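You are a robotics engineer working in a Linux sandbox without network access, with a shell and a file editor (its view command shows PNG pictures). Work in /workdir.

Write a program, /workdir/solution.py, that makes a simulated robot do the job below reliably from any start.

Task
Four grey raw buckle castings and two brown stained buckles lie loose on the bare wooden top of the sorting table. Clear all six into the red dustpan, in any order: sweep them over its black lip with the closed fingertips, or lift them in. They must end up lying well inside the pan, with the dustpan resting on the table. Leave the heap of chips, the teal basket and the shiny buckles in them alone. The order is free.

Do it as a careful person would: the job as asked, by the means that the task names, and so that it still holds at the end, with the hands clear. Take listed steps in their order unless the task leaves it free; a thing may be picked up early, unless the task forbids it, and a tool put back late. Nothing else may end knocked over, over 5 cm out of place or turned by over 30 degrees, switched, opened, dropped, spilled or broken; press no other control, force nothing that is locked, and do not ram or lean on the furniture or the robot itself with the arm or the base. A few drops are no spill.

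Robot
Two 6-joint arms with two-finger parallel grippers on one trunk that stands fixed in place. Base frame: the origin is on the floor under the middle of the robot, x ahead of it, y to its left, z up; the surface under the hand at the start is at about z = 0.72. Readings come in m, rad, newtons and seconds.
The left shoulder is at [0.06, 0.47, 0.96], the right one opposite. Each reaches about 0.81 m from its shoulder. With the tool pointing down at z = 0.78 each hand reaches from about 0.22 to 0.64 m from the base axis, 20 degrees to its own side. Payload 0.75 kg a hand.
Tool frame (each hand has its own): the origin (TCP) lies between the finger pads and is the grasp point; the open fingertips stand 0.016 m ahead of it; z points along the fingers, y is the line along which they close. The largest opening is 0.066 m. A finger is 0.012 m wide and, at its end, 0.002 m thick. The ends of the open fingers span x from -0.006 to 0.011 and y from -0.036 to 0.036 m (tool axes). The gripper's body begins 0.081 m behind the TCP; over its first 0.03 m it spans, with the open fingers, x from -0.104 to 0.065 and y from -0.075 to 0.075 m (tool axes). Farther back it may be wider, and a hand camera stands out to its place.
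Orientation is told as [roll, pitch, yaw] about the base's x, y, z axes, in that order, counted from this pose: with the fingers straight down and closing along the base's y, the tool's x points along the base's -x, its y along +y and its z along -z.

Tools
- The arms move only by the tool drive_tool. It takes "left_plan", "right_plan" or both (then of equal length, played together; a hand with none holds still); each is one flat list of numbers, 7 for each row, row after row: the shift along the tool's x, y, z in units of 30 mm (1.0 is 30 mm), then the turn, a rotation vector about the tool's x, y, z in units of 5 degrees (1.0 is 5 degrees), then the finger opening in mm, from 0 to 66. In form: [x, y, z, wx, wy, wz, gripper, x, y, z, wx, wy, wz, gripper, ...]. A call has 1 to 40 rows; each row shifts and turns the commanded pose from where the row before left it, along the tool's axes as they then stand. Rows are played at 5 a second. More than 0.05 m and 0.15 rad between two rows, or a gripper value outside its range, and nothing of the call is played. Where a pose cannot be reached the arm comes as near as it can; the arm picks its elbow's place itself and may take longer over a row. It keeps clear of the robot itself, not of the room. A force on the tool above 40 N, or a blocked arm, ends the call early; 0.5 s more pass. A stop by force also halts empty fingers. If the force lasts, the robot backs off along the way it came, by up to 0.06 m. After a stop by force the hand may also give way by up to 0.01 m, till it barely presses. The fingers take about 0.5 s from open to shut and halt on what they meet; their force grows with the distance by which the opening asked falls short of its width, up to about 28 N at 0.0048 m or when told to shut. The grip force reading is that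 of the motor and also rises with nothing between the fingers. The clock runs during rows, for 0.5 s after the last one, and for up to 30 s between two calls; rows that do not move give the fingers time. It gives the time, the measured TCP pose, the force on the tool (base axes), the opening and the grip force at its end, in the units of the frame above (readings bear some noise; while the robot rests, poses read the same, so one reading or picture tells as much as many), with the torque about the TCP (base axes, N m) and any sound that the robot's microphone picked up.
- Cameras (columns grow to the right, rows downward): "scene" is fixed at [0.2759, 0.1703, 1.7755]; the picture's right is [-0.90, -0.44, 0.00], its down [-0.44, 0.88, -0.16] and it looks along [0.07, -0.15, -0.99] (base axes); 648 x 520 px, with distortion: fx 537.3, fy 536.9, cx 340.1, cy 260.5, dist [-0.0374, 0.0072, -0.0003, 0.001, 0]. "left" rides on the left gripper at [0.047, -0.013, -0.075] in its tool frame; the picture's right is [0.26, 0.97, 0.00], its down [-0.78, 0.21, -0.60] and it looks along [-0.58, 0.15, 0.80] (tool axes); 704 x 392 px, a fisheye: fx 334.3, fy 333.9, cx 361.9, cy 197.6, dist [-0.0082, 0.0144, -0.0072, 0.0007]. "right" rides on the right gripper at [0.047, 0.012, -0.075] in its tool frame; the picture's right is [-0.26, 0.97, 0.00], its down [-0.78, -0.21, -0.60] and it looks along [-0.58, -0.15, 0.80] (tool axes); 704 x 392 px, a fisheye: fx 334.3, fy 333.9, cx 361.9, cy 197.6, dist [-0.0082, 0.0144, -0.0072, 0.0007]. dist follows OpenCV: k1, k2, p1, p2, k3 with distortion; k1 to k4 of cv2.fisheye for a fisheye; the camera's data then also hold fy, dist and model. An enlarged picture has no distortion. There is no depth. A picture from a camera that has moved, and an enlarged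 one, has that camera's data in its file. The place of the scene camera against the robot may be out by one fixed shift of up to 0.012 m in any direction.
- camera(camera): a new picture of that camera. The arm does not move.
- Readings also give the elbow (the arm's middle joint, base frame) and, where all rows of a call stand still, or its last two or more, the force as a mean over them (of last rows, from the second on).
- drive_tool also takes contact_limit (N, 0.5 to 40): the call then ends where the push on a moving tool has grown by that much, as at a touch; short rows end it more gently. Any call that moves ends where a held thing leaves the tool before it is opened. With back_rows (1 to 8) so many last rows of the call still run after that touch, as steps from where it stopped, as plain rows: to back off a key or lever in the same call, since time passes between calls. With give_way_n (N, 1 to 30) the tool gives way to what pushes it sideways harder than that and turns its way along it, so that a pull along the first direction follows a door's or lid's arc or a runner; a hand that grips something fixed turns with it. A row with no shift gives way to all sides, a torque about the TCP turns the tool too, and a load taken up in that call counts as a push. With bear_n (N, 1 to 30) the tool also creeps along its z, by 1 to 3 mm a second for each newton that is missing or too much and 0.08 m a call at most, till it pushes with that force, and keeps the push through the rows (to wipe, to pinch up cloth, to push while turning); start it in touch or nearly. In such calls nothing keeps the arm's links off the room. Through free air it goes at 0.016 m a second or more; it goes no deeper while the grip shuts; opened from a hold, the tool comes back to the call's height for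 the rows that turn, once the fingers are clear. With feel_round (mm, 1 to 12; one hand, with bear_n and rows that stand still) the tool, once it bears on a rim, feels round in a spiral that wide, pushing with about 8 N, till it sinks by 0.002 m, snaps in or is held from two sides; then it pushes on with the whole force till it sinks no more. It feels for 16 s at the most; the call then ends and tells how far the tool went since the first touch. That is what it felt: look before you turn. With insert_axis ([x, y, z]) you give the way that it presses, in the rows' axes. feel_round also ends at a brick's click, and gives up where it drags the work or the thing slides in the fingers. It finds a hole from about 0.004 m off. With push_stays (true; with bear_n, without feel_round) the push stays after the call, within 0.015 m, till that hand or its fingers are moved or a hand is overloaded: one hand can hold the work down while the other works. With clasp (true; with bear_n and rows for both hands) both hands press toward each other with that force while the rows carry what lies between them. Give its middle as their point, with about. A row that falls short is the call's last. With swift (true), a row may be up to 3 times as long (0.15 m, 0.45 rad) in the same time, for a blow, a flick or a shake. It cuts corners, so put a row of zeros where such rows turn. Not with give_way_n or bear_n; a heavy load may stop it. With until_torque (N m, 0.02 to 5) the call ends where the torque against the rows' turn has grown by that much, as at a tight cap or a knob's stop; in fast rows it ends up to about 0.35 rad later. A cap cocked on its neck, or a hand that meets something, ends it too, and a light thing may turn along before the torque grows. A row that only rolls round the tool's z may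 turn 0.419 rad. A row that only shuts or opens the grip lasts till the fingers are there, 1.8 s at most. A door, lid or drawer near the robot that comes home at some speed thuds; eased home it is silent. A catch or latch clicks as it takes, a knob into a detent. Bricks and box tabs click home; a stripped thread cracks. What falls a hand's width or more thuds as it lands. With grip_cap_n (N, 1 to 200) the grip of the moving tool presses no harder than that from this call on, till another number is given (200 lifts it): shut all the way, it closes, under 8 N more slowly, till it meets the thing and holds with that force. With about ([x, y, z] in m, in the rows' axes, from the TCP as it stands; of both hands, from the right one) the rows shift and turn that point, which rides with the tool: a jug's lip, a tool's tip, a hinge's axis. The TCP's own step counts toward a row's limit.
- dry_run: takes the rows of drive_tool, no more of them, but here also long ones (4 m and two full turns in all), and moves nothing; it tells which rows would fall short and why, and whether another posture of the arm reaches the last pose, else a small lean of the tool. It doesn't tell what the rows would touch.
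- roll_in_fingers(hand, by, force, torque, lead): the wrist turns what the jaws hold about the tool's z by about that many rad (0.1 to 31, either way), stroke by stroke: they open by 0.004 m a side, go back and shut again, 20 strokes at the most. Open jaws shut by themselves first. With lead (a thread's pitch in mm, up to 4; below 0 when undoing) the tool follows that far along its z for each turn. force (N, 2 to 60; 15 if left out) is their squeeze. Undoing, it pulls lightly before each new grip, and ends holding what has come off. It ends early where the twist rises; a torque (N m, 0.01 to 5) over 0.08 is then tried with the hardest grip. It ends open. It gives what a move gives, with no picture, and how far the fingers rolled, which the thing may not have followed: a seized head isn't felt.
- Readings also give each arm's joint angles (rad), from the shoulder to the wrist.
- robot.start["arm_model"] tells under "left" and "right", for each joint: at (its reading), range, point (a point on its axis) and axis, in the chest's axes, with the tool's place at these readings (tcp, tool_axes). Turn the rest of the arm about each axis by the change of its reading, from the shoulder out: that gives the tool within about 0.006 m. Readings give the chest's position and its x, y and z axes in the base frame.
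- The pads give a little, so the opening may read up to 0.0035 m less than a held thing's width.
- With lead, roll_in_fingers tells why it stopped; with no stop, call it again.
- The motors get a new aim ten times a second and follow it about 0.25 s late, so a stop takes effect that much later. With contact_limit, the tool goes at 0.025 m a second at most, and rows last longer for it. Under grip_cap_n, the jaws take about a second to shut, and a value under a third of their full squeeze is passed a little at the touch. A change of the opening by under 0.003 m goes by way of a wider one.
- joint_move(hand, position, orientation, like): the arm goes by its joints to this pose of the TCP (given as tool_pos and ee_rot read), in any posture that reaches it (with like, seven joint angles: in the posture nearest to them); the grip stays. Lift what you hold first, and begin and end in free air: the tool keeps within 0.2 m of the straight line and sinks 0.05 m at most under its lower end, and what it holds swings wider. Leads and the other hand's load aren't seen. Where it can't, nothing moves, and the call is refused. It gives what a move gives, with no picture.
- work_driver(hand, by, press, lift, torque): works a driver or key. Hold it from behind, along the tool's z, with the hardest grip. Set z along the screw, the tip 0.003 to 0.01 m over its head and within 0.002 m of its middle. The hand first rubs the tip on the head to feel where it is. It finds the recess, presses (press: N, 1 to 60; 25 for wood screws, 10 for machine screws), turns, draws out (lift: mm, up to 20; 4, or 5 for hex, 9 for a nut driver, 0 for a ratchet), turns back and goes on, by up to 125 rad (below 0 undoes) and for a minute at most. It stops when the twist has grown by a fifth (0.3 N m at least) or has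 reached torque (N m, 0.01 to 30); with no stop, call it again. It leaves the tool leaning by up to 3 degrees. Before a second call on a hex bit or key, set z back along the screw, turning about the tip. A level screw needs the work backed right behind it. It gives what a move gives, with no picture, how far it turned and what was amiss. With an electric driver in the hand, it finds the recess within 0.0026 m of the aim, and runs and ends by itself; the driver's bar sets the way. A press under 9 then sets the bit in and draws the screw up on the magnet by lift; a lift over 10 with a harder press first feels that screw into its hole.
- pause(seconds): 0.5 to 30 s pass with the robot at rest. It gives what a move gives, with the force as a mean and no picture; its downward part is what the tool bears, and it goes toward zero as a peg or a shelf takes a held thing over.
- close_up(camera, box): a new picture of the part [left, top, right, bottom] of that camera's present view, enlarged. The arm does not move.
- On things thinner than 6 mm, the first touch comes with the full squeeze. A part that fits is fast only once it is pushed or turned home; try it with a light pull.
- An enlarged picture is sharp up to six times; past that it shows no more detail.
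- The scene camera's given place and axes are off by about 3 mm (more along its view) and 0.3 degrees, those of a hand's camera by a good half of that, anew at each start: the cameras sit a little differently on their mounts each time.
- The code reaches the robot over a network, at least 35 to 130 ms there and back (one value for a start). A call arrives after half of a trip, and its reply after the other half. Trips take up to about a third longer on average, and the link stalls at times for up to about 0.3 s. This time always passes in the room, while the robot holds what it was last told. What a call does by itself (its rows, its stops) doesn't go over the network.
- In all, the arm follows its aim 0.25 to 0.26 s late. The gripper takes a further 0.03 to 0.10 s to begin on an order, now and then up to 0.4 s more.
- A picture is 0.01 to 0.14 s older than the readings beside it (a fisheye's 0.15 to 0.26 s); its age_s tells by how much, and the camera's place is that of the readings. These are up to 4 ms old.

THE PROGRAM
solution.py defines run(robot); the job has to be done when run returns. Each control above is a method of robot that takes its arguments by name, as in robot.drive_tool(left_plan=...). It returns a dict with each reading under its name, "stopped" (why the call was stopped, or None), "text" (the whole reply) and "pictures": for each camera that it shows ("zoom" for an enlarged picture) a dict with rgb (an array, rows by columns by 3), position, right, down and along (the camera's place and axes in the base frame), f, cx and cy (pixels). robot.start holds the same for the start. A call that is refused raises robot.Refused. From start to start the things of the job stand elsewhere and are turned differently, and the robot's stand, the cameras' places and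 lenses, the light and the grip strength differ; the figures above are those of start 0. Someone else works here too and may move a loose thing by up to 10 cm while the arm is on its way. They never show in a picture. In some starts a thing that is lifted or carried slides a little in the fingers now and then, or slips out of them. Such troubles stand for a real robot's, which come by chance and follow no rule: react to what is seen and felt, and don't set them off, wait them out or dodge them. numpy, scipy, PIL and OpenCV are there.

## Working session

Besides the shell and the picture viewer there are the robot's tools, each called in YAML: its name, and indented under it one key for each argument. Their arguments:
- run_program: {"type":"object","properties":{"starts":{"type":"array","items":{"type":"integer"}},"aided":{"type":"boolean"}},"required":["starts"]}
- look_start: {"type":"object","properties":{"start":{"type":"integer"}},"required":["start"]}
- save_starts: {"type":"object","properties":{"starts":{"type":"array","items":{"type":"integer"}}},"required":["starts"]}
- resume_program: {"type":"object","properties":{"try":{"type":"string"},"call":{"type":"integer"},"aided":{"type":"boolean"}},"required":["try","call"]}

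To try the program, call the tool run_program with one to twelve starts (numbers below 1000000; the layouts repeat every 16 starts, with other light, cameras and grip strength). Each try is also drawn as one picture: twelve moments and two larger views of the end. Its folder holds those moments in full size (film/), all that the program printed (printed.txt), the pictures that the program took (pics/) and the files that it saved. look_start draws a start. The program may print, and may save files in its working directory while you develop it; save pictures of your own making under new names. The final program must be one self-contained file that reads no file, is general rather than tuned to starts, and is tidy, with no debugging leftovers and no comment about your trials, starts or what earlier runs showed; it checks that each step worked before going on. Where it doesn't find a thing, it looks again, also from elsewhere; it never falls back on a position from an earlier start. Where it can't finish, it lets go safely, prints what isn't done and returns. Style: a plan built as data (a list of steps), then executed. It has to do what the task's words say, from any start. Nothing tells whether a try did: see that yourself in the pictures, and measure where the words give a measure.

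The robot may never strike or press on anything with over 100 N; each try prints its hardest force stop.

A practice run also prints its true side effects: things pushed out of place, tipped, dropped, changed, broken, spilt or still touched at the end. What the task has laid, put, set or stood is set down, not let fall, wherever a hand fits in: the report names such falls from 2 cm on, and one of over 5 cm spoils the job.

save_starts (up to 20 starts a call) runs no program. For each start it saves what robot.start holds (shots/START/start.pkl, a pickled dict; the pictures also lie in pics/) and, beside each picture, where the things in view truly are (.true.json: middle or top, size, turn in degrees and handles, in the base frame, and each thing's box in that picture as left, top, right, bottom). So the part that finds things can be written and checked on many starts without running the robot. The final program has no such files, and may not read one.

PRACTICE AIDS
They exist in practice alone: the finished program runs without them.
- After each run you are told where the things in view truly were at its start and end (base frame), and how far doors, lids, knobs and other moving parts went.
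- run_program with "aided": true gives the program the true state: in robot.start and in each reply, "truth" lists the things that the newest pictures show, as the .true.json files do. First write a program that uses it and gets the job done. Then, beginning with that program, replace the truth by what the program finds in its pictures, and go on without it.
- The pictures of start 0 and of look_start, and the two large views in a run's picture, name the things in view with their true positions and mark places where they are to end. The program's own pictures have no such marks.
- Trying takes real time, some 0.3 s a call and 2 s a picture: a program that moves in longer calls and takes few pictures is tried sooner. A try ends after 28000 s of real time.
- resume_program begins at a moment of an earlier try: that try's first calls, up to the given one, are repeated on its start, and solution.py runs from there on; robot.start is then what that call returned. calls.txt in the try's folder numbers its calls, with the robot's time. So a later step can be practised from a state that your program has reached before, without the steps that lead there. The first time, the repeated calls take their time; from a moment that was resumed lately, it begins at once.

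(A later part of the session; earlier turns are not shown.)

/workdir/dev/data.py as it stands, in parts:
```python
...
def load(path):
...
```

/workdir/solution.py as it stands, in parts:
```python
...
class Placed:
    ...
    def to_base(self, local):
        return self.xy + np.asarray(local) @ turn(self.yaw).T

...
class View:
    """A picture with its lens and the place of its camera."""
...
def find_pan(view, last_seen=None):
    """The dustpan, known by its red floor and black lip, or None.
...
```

run_program:
  starts: [124,125,126,127,1004,2013,3006,4015,5000,6009,7010,8003]
  aided: false

```text
start 124: the program ran to its end; ended at 202 s after 208 calls; force stops 0; side effects: none; picture: runs/019_start124/film.png
truly, at the start (base frame, m): raw buckle casting middle [0.4, 0.145, 0.722], turned 98.0 degrees; dustpan middle [0.38, -0.058, 0.752], turned 90.0 degrees; raw buckle casting middle [0.324, 0.299, 0.722], turned 86.0 degrees; raw buckle casting middle [0.533, 0.229, 0.722], turned 105.0 degrees; raw buckle casting middle [0.419, 0.306, 0.722], turned -96.0 degrees; stained buckle middle [0.44, -0.21, 0.722], turned 90.0 degrees; stained buckle middle [0.32, -0.21, 0.722], turned 90.0 degrees
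truly, at the end (base frame, m): raw buckle casting middle [0.431, -0.049, 0.726], turned 35.0 degrees; dustpan middle [0.38, -0.058, 0.752], turned 90.0 degrees; raw buckle casting middle [0.328, 0.004, 0.726], turned 31.0 degrees; raw buckle casting middle [0.383, 0.008, 0.726], turned 34.0 degrees; raw buckle casting middle [0.443, -0.002, 0.726], turned -141.0 degrees; stained buckle middle [0.329, -0.051, 0.725], turned 148.0 degrees; stained buckle middle [0.381, -0.053, 0.725], turned 142.0 degrees
Done: all six pieces lie well inside the dustpan.

start 125: the program ran to its end; ended at 274 s after 267 calls; force stops 0; side effects: none; picture: runs/019_start125/film.png
truly, at the start (base frame, m): raw buckle casting middle [0.377, 0.175, 0.722], turned -99.0 degrees; dustpan middle [0.38, -0.058, 0.752], turned 90.0 degrees; raw buckle casting middle [0.372, 0.348, 0.722], turned -43.0 degrees; raw buckle casting middle [0.569, 0.149, 0.722], turned -3.0 degrees; raw buckle casting middle [0.562, 0.077, 0.722], turned 29.0 degrees; stained buckle middle [0.44, -0.21, 0.722], turned 90.0 degrees; stained buckle middle [0.32, -0.21, 0.722], turned 90.0 degrees
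truly, at the end (base frame, m): raw buckle casting middle [0.437, -0.058, 0.726], turned -146.0 degrees; dustpan middle [0.38, -0.058, 0.752], turned 90.0 degrees; raw buckle casting middle [0.322, 0.003, 0.726], turned -151.0 degrees; raw buckle casting middle [0.436, 0.002, 0.726], turned -52.0 degrees; raw buckle casting middle [0.379, 0.003, 0.726], turned -56.0 degrees; stained buckle middle [0.383, -0.048, 0.725], turned 144.0 degrees; stained buckle middle [0.325, -0.049, 0.725], turned 148.0 degrees
Done: all six pieces lie well inside the dustpan.

start 126: the program ran to its end; ended at 231 s after 210 calls; force stops 0; side effects: none; picture: runs/019_start126/film.png
truly, at the start (base frame, m): raw buckle casting middle [0.493, 0.341, 0.722], turned -128.0 degrees; dustpan middle [0.38, -0.008, 0.752], turned 90.0 degrees; raw buckle casting middle [0.34, 0.365, 0.722], turned -37.0 degrees; raw buckle casting middle [0.599, 0.244, 0.722], turned 88.0 degrees; raw buckle casting middle [0.414, 0.222, 0.722], turned -110.0 degrees; stained buckle middle [0.44, -0.16, 0.722], turned 90.0 degrees; stained buckle middle [0.32, -0.16, 0.722], turned 90.0 degrees; sample tray middle [0.69, -0.2, 0.747], turned -180.0 degrees
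truly, at the end (base frame, m): raw buckle casting middle [0.333, 0.053, 0.726], turned -148.0 degrees; dustpan middle [0.38, -0.008, 0.752], turned 90.0 degrees; raw buckle casting middle [0.388, 0.054, 0.726], turned -143.0 degrees; raw buckle casting middle [0.439, 0.06, 0.726], turned 42.0 degrees; raw buckle casting middle [0.445, -0.01, 0.726], turned -141.0 degrees; stained buckle middle [0.325, -0.002, 0.725], turned 150.0 degrees; stained buckle middle [0.382, -0.003, 0.725], turned 144.0 degrees
Done: all six pieces lie well inside the dustpan.

start 127: the program ran to its end; ended at 209 s after 204 calls; force stops 0; side effects: none; picture: runs/019_start127/film.png
truly, at the start (base frame, m): raw buckle casting middle [0.495, 0.329, 0.722], turned 86.0 degrees; dustpan middle [0.38, -0.058, 0.752], turned 90.0 degrees; raw buckle casting middle [0.311, 0.256, 0.722], turned -107.0 degrees; raw buckle casting middle [0.548, 0.225, 0.722], turned -165.0 degrees; raw buckle casting middle [0.41, 0.182, 0.722], turned 32.0 degrees; stained buckle middle [0.44, -0.21, 0.722], turned 90.0 degrees; stained buckle middle [0.32, -0.21, 0.722], turned 90.0 degrees
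truly, at the end (base frame, m): raw buckle casting middle [0.437, 0.005, 0.726], turned 38.0 degrees; dustpan middle [0.38, -0.058, 0.752], turned 90.0 degrees; raw buckle casting middle [0.331, -0.004, 0.726], turned -150.0 degrees; raw buckle casting middle [0.387, 0.004, 0.726], turned -145.0 degrees; raw buckle casting middle [0.436, -0.049, 0.726], turned 36.0 degrees; stained buckle middle [0.332, -0.048, 0.725], turned 148.0 degrees; stained buckle middle [0.383, -0.052, 0.725], turned 143.0 degrees
Done: all six pieces lie well inside the dustpan.

start 1004: the program ran to its end; ended at 207 s after 205 calls; force stops 0; side effects: none; picture: runs/019_start1004/film.png
truly, at the start (base frame, m): raw buckle casting middle [0.401, 0.144, 0.722], turned 98.0 degrees; dustpan middle [0.38, -0.058, 0.752], turned 90.0 degrees; raw buckle casting middle [0.325, 0.299, 0.722], turned 86.0 degrees; raw buckle casting middle [0.533, 0.229, 0.722], turned 105.0 degrees; raw buckle casting middle [0.419, 0.306, 0.722], turned -96.0 degrees; stained buckle middle [0.44, -0.21, 0.722], turned 90.0 degrees; stained buckle middle [0.32, -0.21, 0.722], turned 90.0 degrees; buckle middle [0.694, 0.501, 0.744], turned -135.0 degrees; buckle middle [0.74, 0.447, 0.745], turned 27.0 degrees
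truly, at the end (base frame, m): raw buckle casting middle [0.428, -0.052, 0.726], turned 36.0 degrees; dustpan middle [0.378, -0.058, 0.752], turned 90.0 degrees; raw buckle casting middle [0.323, 0.007, 0.726], turned 30.0 degrees; raw buckle casting middle [0.38, 0.003, 0.726], turned 35.0 degrees; raw buckle casting middle [0.442, -0.002, 0.726], turned -141.0 degrees; stained buckle middle [0.38, -0.05, 0.725], turned 144.0 degrees; stained buckle middle [0.322, -0.049, 0.725], turned 148.0 degrees
Done: all six pieces lie well inside the dustpan.

start 2013: the program ran to its end; ended at 277 s after 263 calls; force stops 0; side effects: none; picture: runs/019_start2013/film.png
truly, at the start (base frame, m): raw buckle casting middle [0.377, 0.175, 0.722], turned -99.0 degrees; dustpan middle [0.38, -0.058, 0.752], turned 90.0 degrees; raw buckle casting middle [0.372, 0.348, 0.722], turned -43.0 degrees; raw buckle casting middle [0.569, 0.149, 0.722], turned -3.0 degrees; raw buckle casting middle [0.562, 0.077, 0.722], turned 29.0 degrees; stained buckle middle [0.44, -0.21, 0.722], turned 90.0 degrees; stained buckle middle [0.32, -0.21, 0.722], turned 90.0 degrees
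truly, at the end (base frame, m): raw buckle casting middle [0.438, -0.062, 0.726], turned -145.0 degrees; dustpan middle [0.38, -0.058, 0.752], turned 90.0 degrees; raw buckle casting middle [0.323, 0.003, 0.726], turned -151.0 degrees; raw buckle casting middle [0.436, 0.005, 0.726], turned -52.0 degrees; raw buckle casting middle [0.378, 0.003, 0.726], turned -43.0 degrees; stained buckle middle [0.382, -0.051, 0.725], turned 143.0 degrees; stained buckle middle [0.328, -0.048, 0.725], turned 149.0 degrees
Done: all six pieces lie well inside the dustpan.

start 3006: the program ran to its end; ended at 217 s after 219 calls; force stops 0; side effects: none; picture: runs/019_start3006/film.png
truly, at the start (base frame, m): raw buckle casting middle [0.494, 0.341, 0.722], turned -128.0 degrees; dustpan middle [0.38, -0.008, 0.752], turned 90.0 degrees; raw buckle casting middle [0.34, 0.365, 0.722], turned -37.0 degrees; raw buckle casting middle [0.6, 0.244, 0.722], turned 88.0 degrees; raw buckle casting middle [0.414, 0.221, 0.722], turned -110.0 degrees; stained buckle middle [0.44, -0.16, 0.722], turned 90.0 degrees; stained buckle middle [0.32, -0.16, 0.722], turned 90.0 degrees; buckle middle [0.694, 0.551, 0.744], turned -135.0 degrees; buckle middle [0.74, 0.497, 0.745], turned 27.0 degrees; buckle middle [0.692, 0.6, 0.751], turned -82.0 degrees; buckle middle [0.737, 0.555, 0.754], turned -91.0 degrees; buckle middle [0.802, 0.446, 0.739], turned 61.0 degrees; buckle middle [0.795, 0.496, 0.745], turned 53.0 degrees; buckle middle [0.789, 0.543, 0.752], turned -28.0 degrees
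truly, at the end (base frame, m): raw buckle casting middle [0.331, 0.05, 0.726], turned -149.0 degrees; dustpan middle [0.38, -0.008, 0.752], turned 90.0 degrees; raw buckle casting middle [0.387, 0.049, 0.726], turned -143.0 degrees; raw buckle casting middle [0.44, 0.059, 0.726], turned 42.0 degrees; raw buckle casting middle [0.442, -0.01, 0.726], turned -142.0 degrees; stained buckle middle [0.379, -0.003, 0.725], turned 145.0 degrees; stained buckle middle [0.321, -0.001, 0.725], turned 150.0 degrees
Done: all six pieces lie well inside the dustpan.

start 4015: the program ran to its end; ended at 210 s after 217 calls; force stops 0; side effects: none; picture: runs/019_start4015/film.png
truly, at the start (base frame, m): raw buckle casting middle [0.494, 0.329, 0.722], turned 86.0 degrees; dustpan middle [0.38, -0.058, 0.752], turned 90.0 degrees; raw buckle casting middle [0.311, 0.256, 0.722], turned -107.0 degrees; raw buckle casting middle [0.548, 0.225, 0.722], turned -165.0 degrees; raw buckle casting middle [0.41, 0.182, 0.722], turned 32.0 degrees; stained buckle middle [0.44, -0.21, 0.722], turned 90.0 degrees; stained buckle middle [0.32, -0.21, 0.722], turned 90.0 degrees
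truly, at the end (base frame, m): raw buckle casting middle [0.438, 0.002, 0.726], turned 39.0 degrees; dustpan middle [0.38, -0.058, 0.752], turned 90.0 degrees; raw buckle casting middle [0.329, 0.0, 0.726], turned -150.0 degrees; raw buckle casting middle [0.386, -0.002, 0.726], turned -146.0 degrees; raw buckle casting middle [0.434, -0.053, 0.726], turned 36.0 degrees; stained buckle middle [0.379, -0.051, 0.725], turned 143.0 degrees; stained buckle middle [0.323, -0.049, 0.725], turned 149.0 degrees
Done: all six pieces lie well inside the dustpan.

start 5000: the program ran to its end; ended at 221 s after 208 calls; force stops 0; side effects: none; picture: runs/019_start5000/film.png
truly, at the start (base frame, m): raw buckle casting middle [0.504, 0.266, 0.722], turned -40.0 degrees; dustpan middle [0.38, -0.058, 0.752], turned 90.0 degrees; raw buckle casting middle [0.357, 0.224, 0.722], turned -94.0 degrees; raw buckle casting middle [0.607, 0.239, 0.722], turned -17.0 degrees; raw buckle casting middle [0.444, 0.295, 0.722], turned 22.0 degrees; stained buckle middle [0.44, -0.21, 0.722], turned 90.0 degrees; stained buckle middle [0.32, -0.21, 0.722], turned 90.0 degrees
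truly, at the end (base frame, m): raw buckle casting middle [0.32, -0.002, 0.726], turned -151.0 degrees; dustpan middle [0.38, -0.058, 0.752], turned 90.0 degrees; raw buckle casting middle [0.431, -0.057, 0.726], turned -144.0 degrees; raw buckle casting middle [0.434, -0.001, 0.726], turned -50.0 degrees; raw buckle casting middle [0.372, 0.006, 0.726], turned 34.0 degrees; stained buckle middle [0.378, -0.052, 0.725], turned 144.0 degrees; stained buckle middle [0.324, -0.049, 0.725], turned 148.0 degrees
Done: all six pieces lie well inside the dustpan.

start 6009: the program ran to its end; ended at 249 s after 243 calls; force stops 0; side effects: none; picture: runs/019_start6009/film.png
truly, at the start (base frame, m): raw buckle casting middle [0.495, 0.346, 0.722], turned 52.0 degrees; dustpan middle [0.38, -0.008, 0.752], turned 90.0 degrees; raw buckle casting middle [0.373, 0.392, 0.722], turned 148.0 degrees; raw buckle casting middle [0.435, 0.233, 0.722], turned -62.0 degrees; raw buckle casting middle [0.576, 0.135, 0.722], turned -83.0 degrees; stained buckle middle [0.44, -0.16, 0.722], turned 90.0 degrees; stained buckle middle [0.32, -0.16, 0.722], turned 90.0 degrees; sample tray middle [0.69, -0.2, 0.747], turned -180.0 degrees
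truly, at the end (base frame, m): raw buckle casting middle [0.326, 0.055, 0.726], turned 32.0 degrees; dustpan middle [0.38, -0.008, 0.752], turned 90.0 degrees; raw buckle casting middle [0.378, 0.053, 0.726], turned 38.0 degrees; raw buckle casting middle [0.44, -0.007, 0.726], turned -141.0 degrees; raw buckle casting middle [0.438, 0.046, 0.726], turned -139.0 degrees; stained buckle middle [0.384, 0.0, 0.725], turned 146.0 degrees; stained buckle middle [0.323, 0.002, 0.725], turned 151.0 degrees
Done: all six pieces lie well inside the dustpan.

start 7010: the program ran to its end; ended at 206 s after 208 calls; force stops 0; side effects: none; picture: runs/019_start7010/film.png
truly, at the start (base frame, m): raw buckle casting middle [0.437, 0.204, 0.722], turned 99.0 degrees; dustpan middle [0.38, -0.058, 0.752], turned 90.0 degrees; raw buckle casting middle [0.338, 0.347, 0.722], turned -21.0 degrees; raw buckle casting middle [0.544, 0.195, 0.722], turned 31.0 degrees; raw buckle casting middle [0.454, 0.266, 0.722], turned 90.0 degrees; stained buckle middle [0.44, -0.21, 0.722], turned 90.0 degrees; stained buckle middle [0.32, -0.21, 0.722], turned 90.0 degrees
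truly, at the end (base frame, m): raw buckle casting middle [0.432, -0.055, 0.726], turned 36.0 degrees; dustpan middle [0.38, -0.058, 0.752], turned 90.0 degrees; raw buckle casting middle [0.436, 0.008, 0.726], turned 40.0 degrees; raw buckle casting middle [0.382, 0.005, 0.726], turned 35.0 degrees; raw buckle casting middle [0.326, 0.004, 0.726], turned 29.0 degrees; stained buckle middle [0.381, -0.047, 0.725], turned 143.0 degrees; stained buckle middle [0.321, -0.048, 0.725], turned 147.0 degrees
Done: all six pieces lie well inside the dustpan.

start 8003: the program ran to its end; ended at 217 s after 212 calls; force stops 0; side effects: none; picture: runs/019_start8003/film.png
truly, at the start (base frame, m): raw buckle casting middle [0.406, 0.296, 0.722], turned -13.0 degrees; dustpan middle [0.38, -0.058, 0.752], turned 90.0 degrees; raw buckle casting middle [0.469, 0.309, 0.722], turned -16.0 degrees; raw buckle casting middle [0.543, 0.094, 0.722], turned -16.0 degrees; raw buckle casting middle [0.496, 0.181, 0.722], turned 167.0 degrees; stained buckle middle [0.44, -0.21, 0.722], turned 90.0 degrees; stained buckle middle [0.32, -0.21, 0.722], turned 90.0 degrees
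truly, at the end (base frame, m): raw buckle casting middle [0.325, 0.009, 0.726], turned 28.0 degrees; dustpan middle [0.38, -0.058, 0.752], turned 90.0 degrees; raw buckle casting middle [0.435, 0.01, 0.726], turned 38.0 degrees; raw buckle casting middle [0.436, -0.049, 0.726], turned -54.0 degrees; raw buckle casting middle [0.385, 0.003, 0.726], turned -146.0 degrees; stained buckle middle [0.382, -0.053, 0.725], turned 143.0 degrees; stained buckle middle [0.323, -0.053, 0.725], turned 149.0 degrees
Done: all six pieces lie well inside the dustpan.
```

```bash
cd /workdir && cmp solution.py runs/019_start8003/solution.py && cmp solution.py runs/018_start112/solution.py && echo identical; grep -n -i -E 'open\(|pickle|truth|debug|trace|start [0-9]|TODO' solution.py; grep -c 'left the tool' runs/018_*/printed.txt runs/019_*/printed.txt | grep -v ':0'
python3 - <<'E'
import sys, json, glob, numpy as np
from PIL import Image
sys.path.insert(0,'/workdir')
import solution as S
last=None; keep=[]
fs=sorted(glob.glob('runs/018_start119/pics/*_scene.png'))
for f in fs:
    d=json.load(open(f[:-4]+'.json')); d['rgb']=np.array(Image.open(f).convert('RGB'))
    try: p=S.find_pan(S.View(d),last)
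    except Exception as e: print(f,'ERR',e, d.keys()); break
    if p is None: continue
    if last is None or np.linalg.norm(p.xy-last.xy)>0.004: print(f.split('/')[-1], p.to_base(S.PAN_MIDDLE).round(3), round(np.degrees(p.yaw))); keep.append(f)
    last=p
E
```

```text
identical
runs/018_start112/printed.txt:1
runs/018_start113/printed.txt:1
runs/018_start117/printed.txt:2
runs/018_start119/printed.txt:1
runs/018_start121/printed.txt:3
000_scene.png [ 0.372 -0.021] 89
022_scene.png [ 0.428 -0.09 ] 92
318_scene.png [ 0.374 -0.049] 94
387_scene.png [ 0.42  -0.088] 91
```

View /workdir/runs/018_start119/film.png

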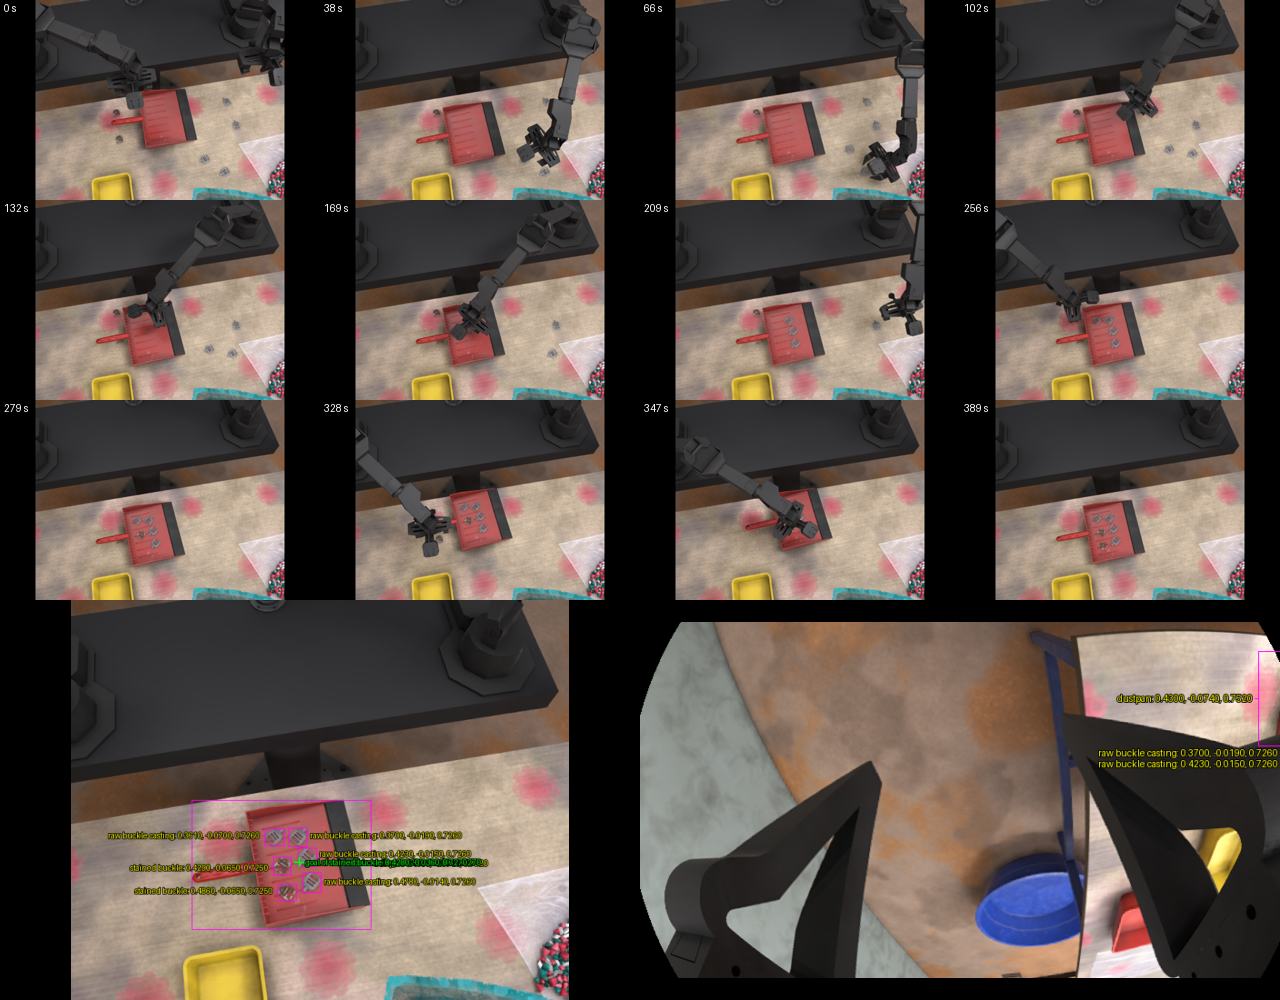

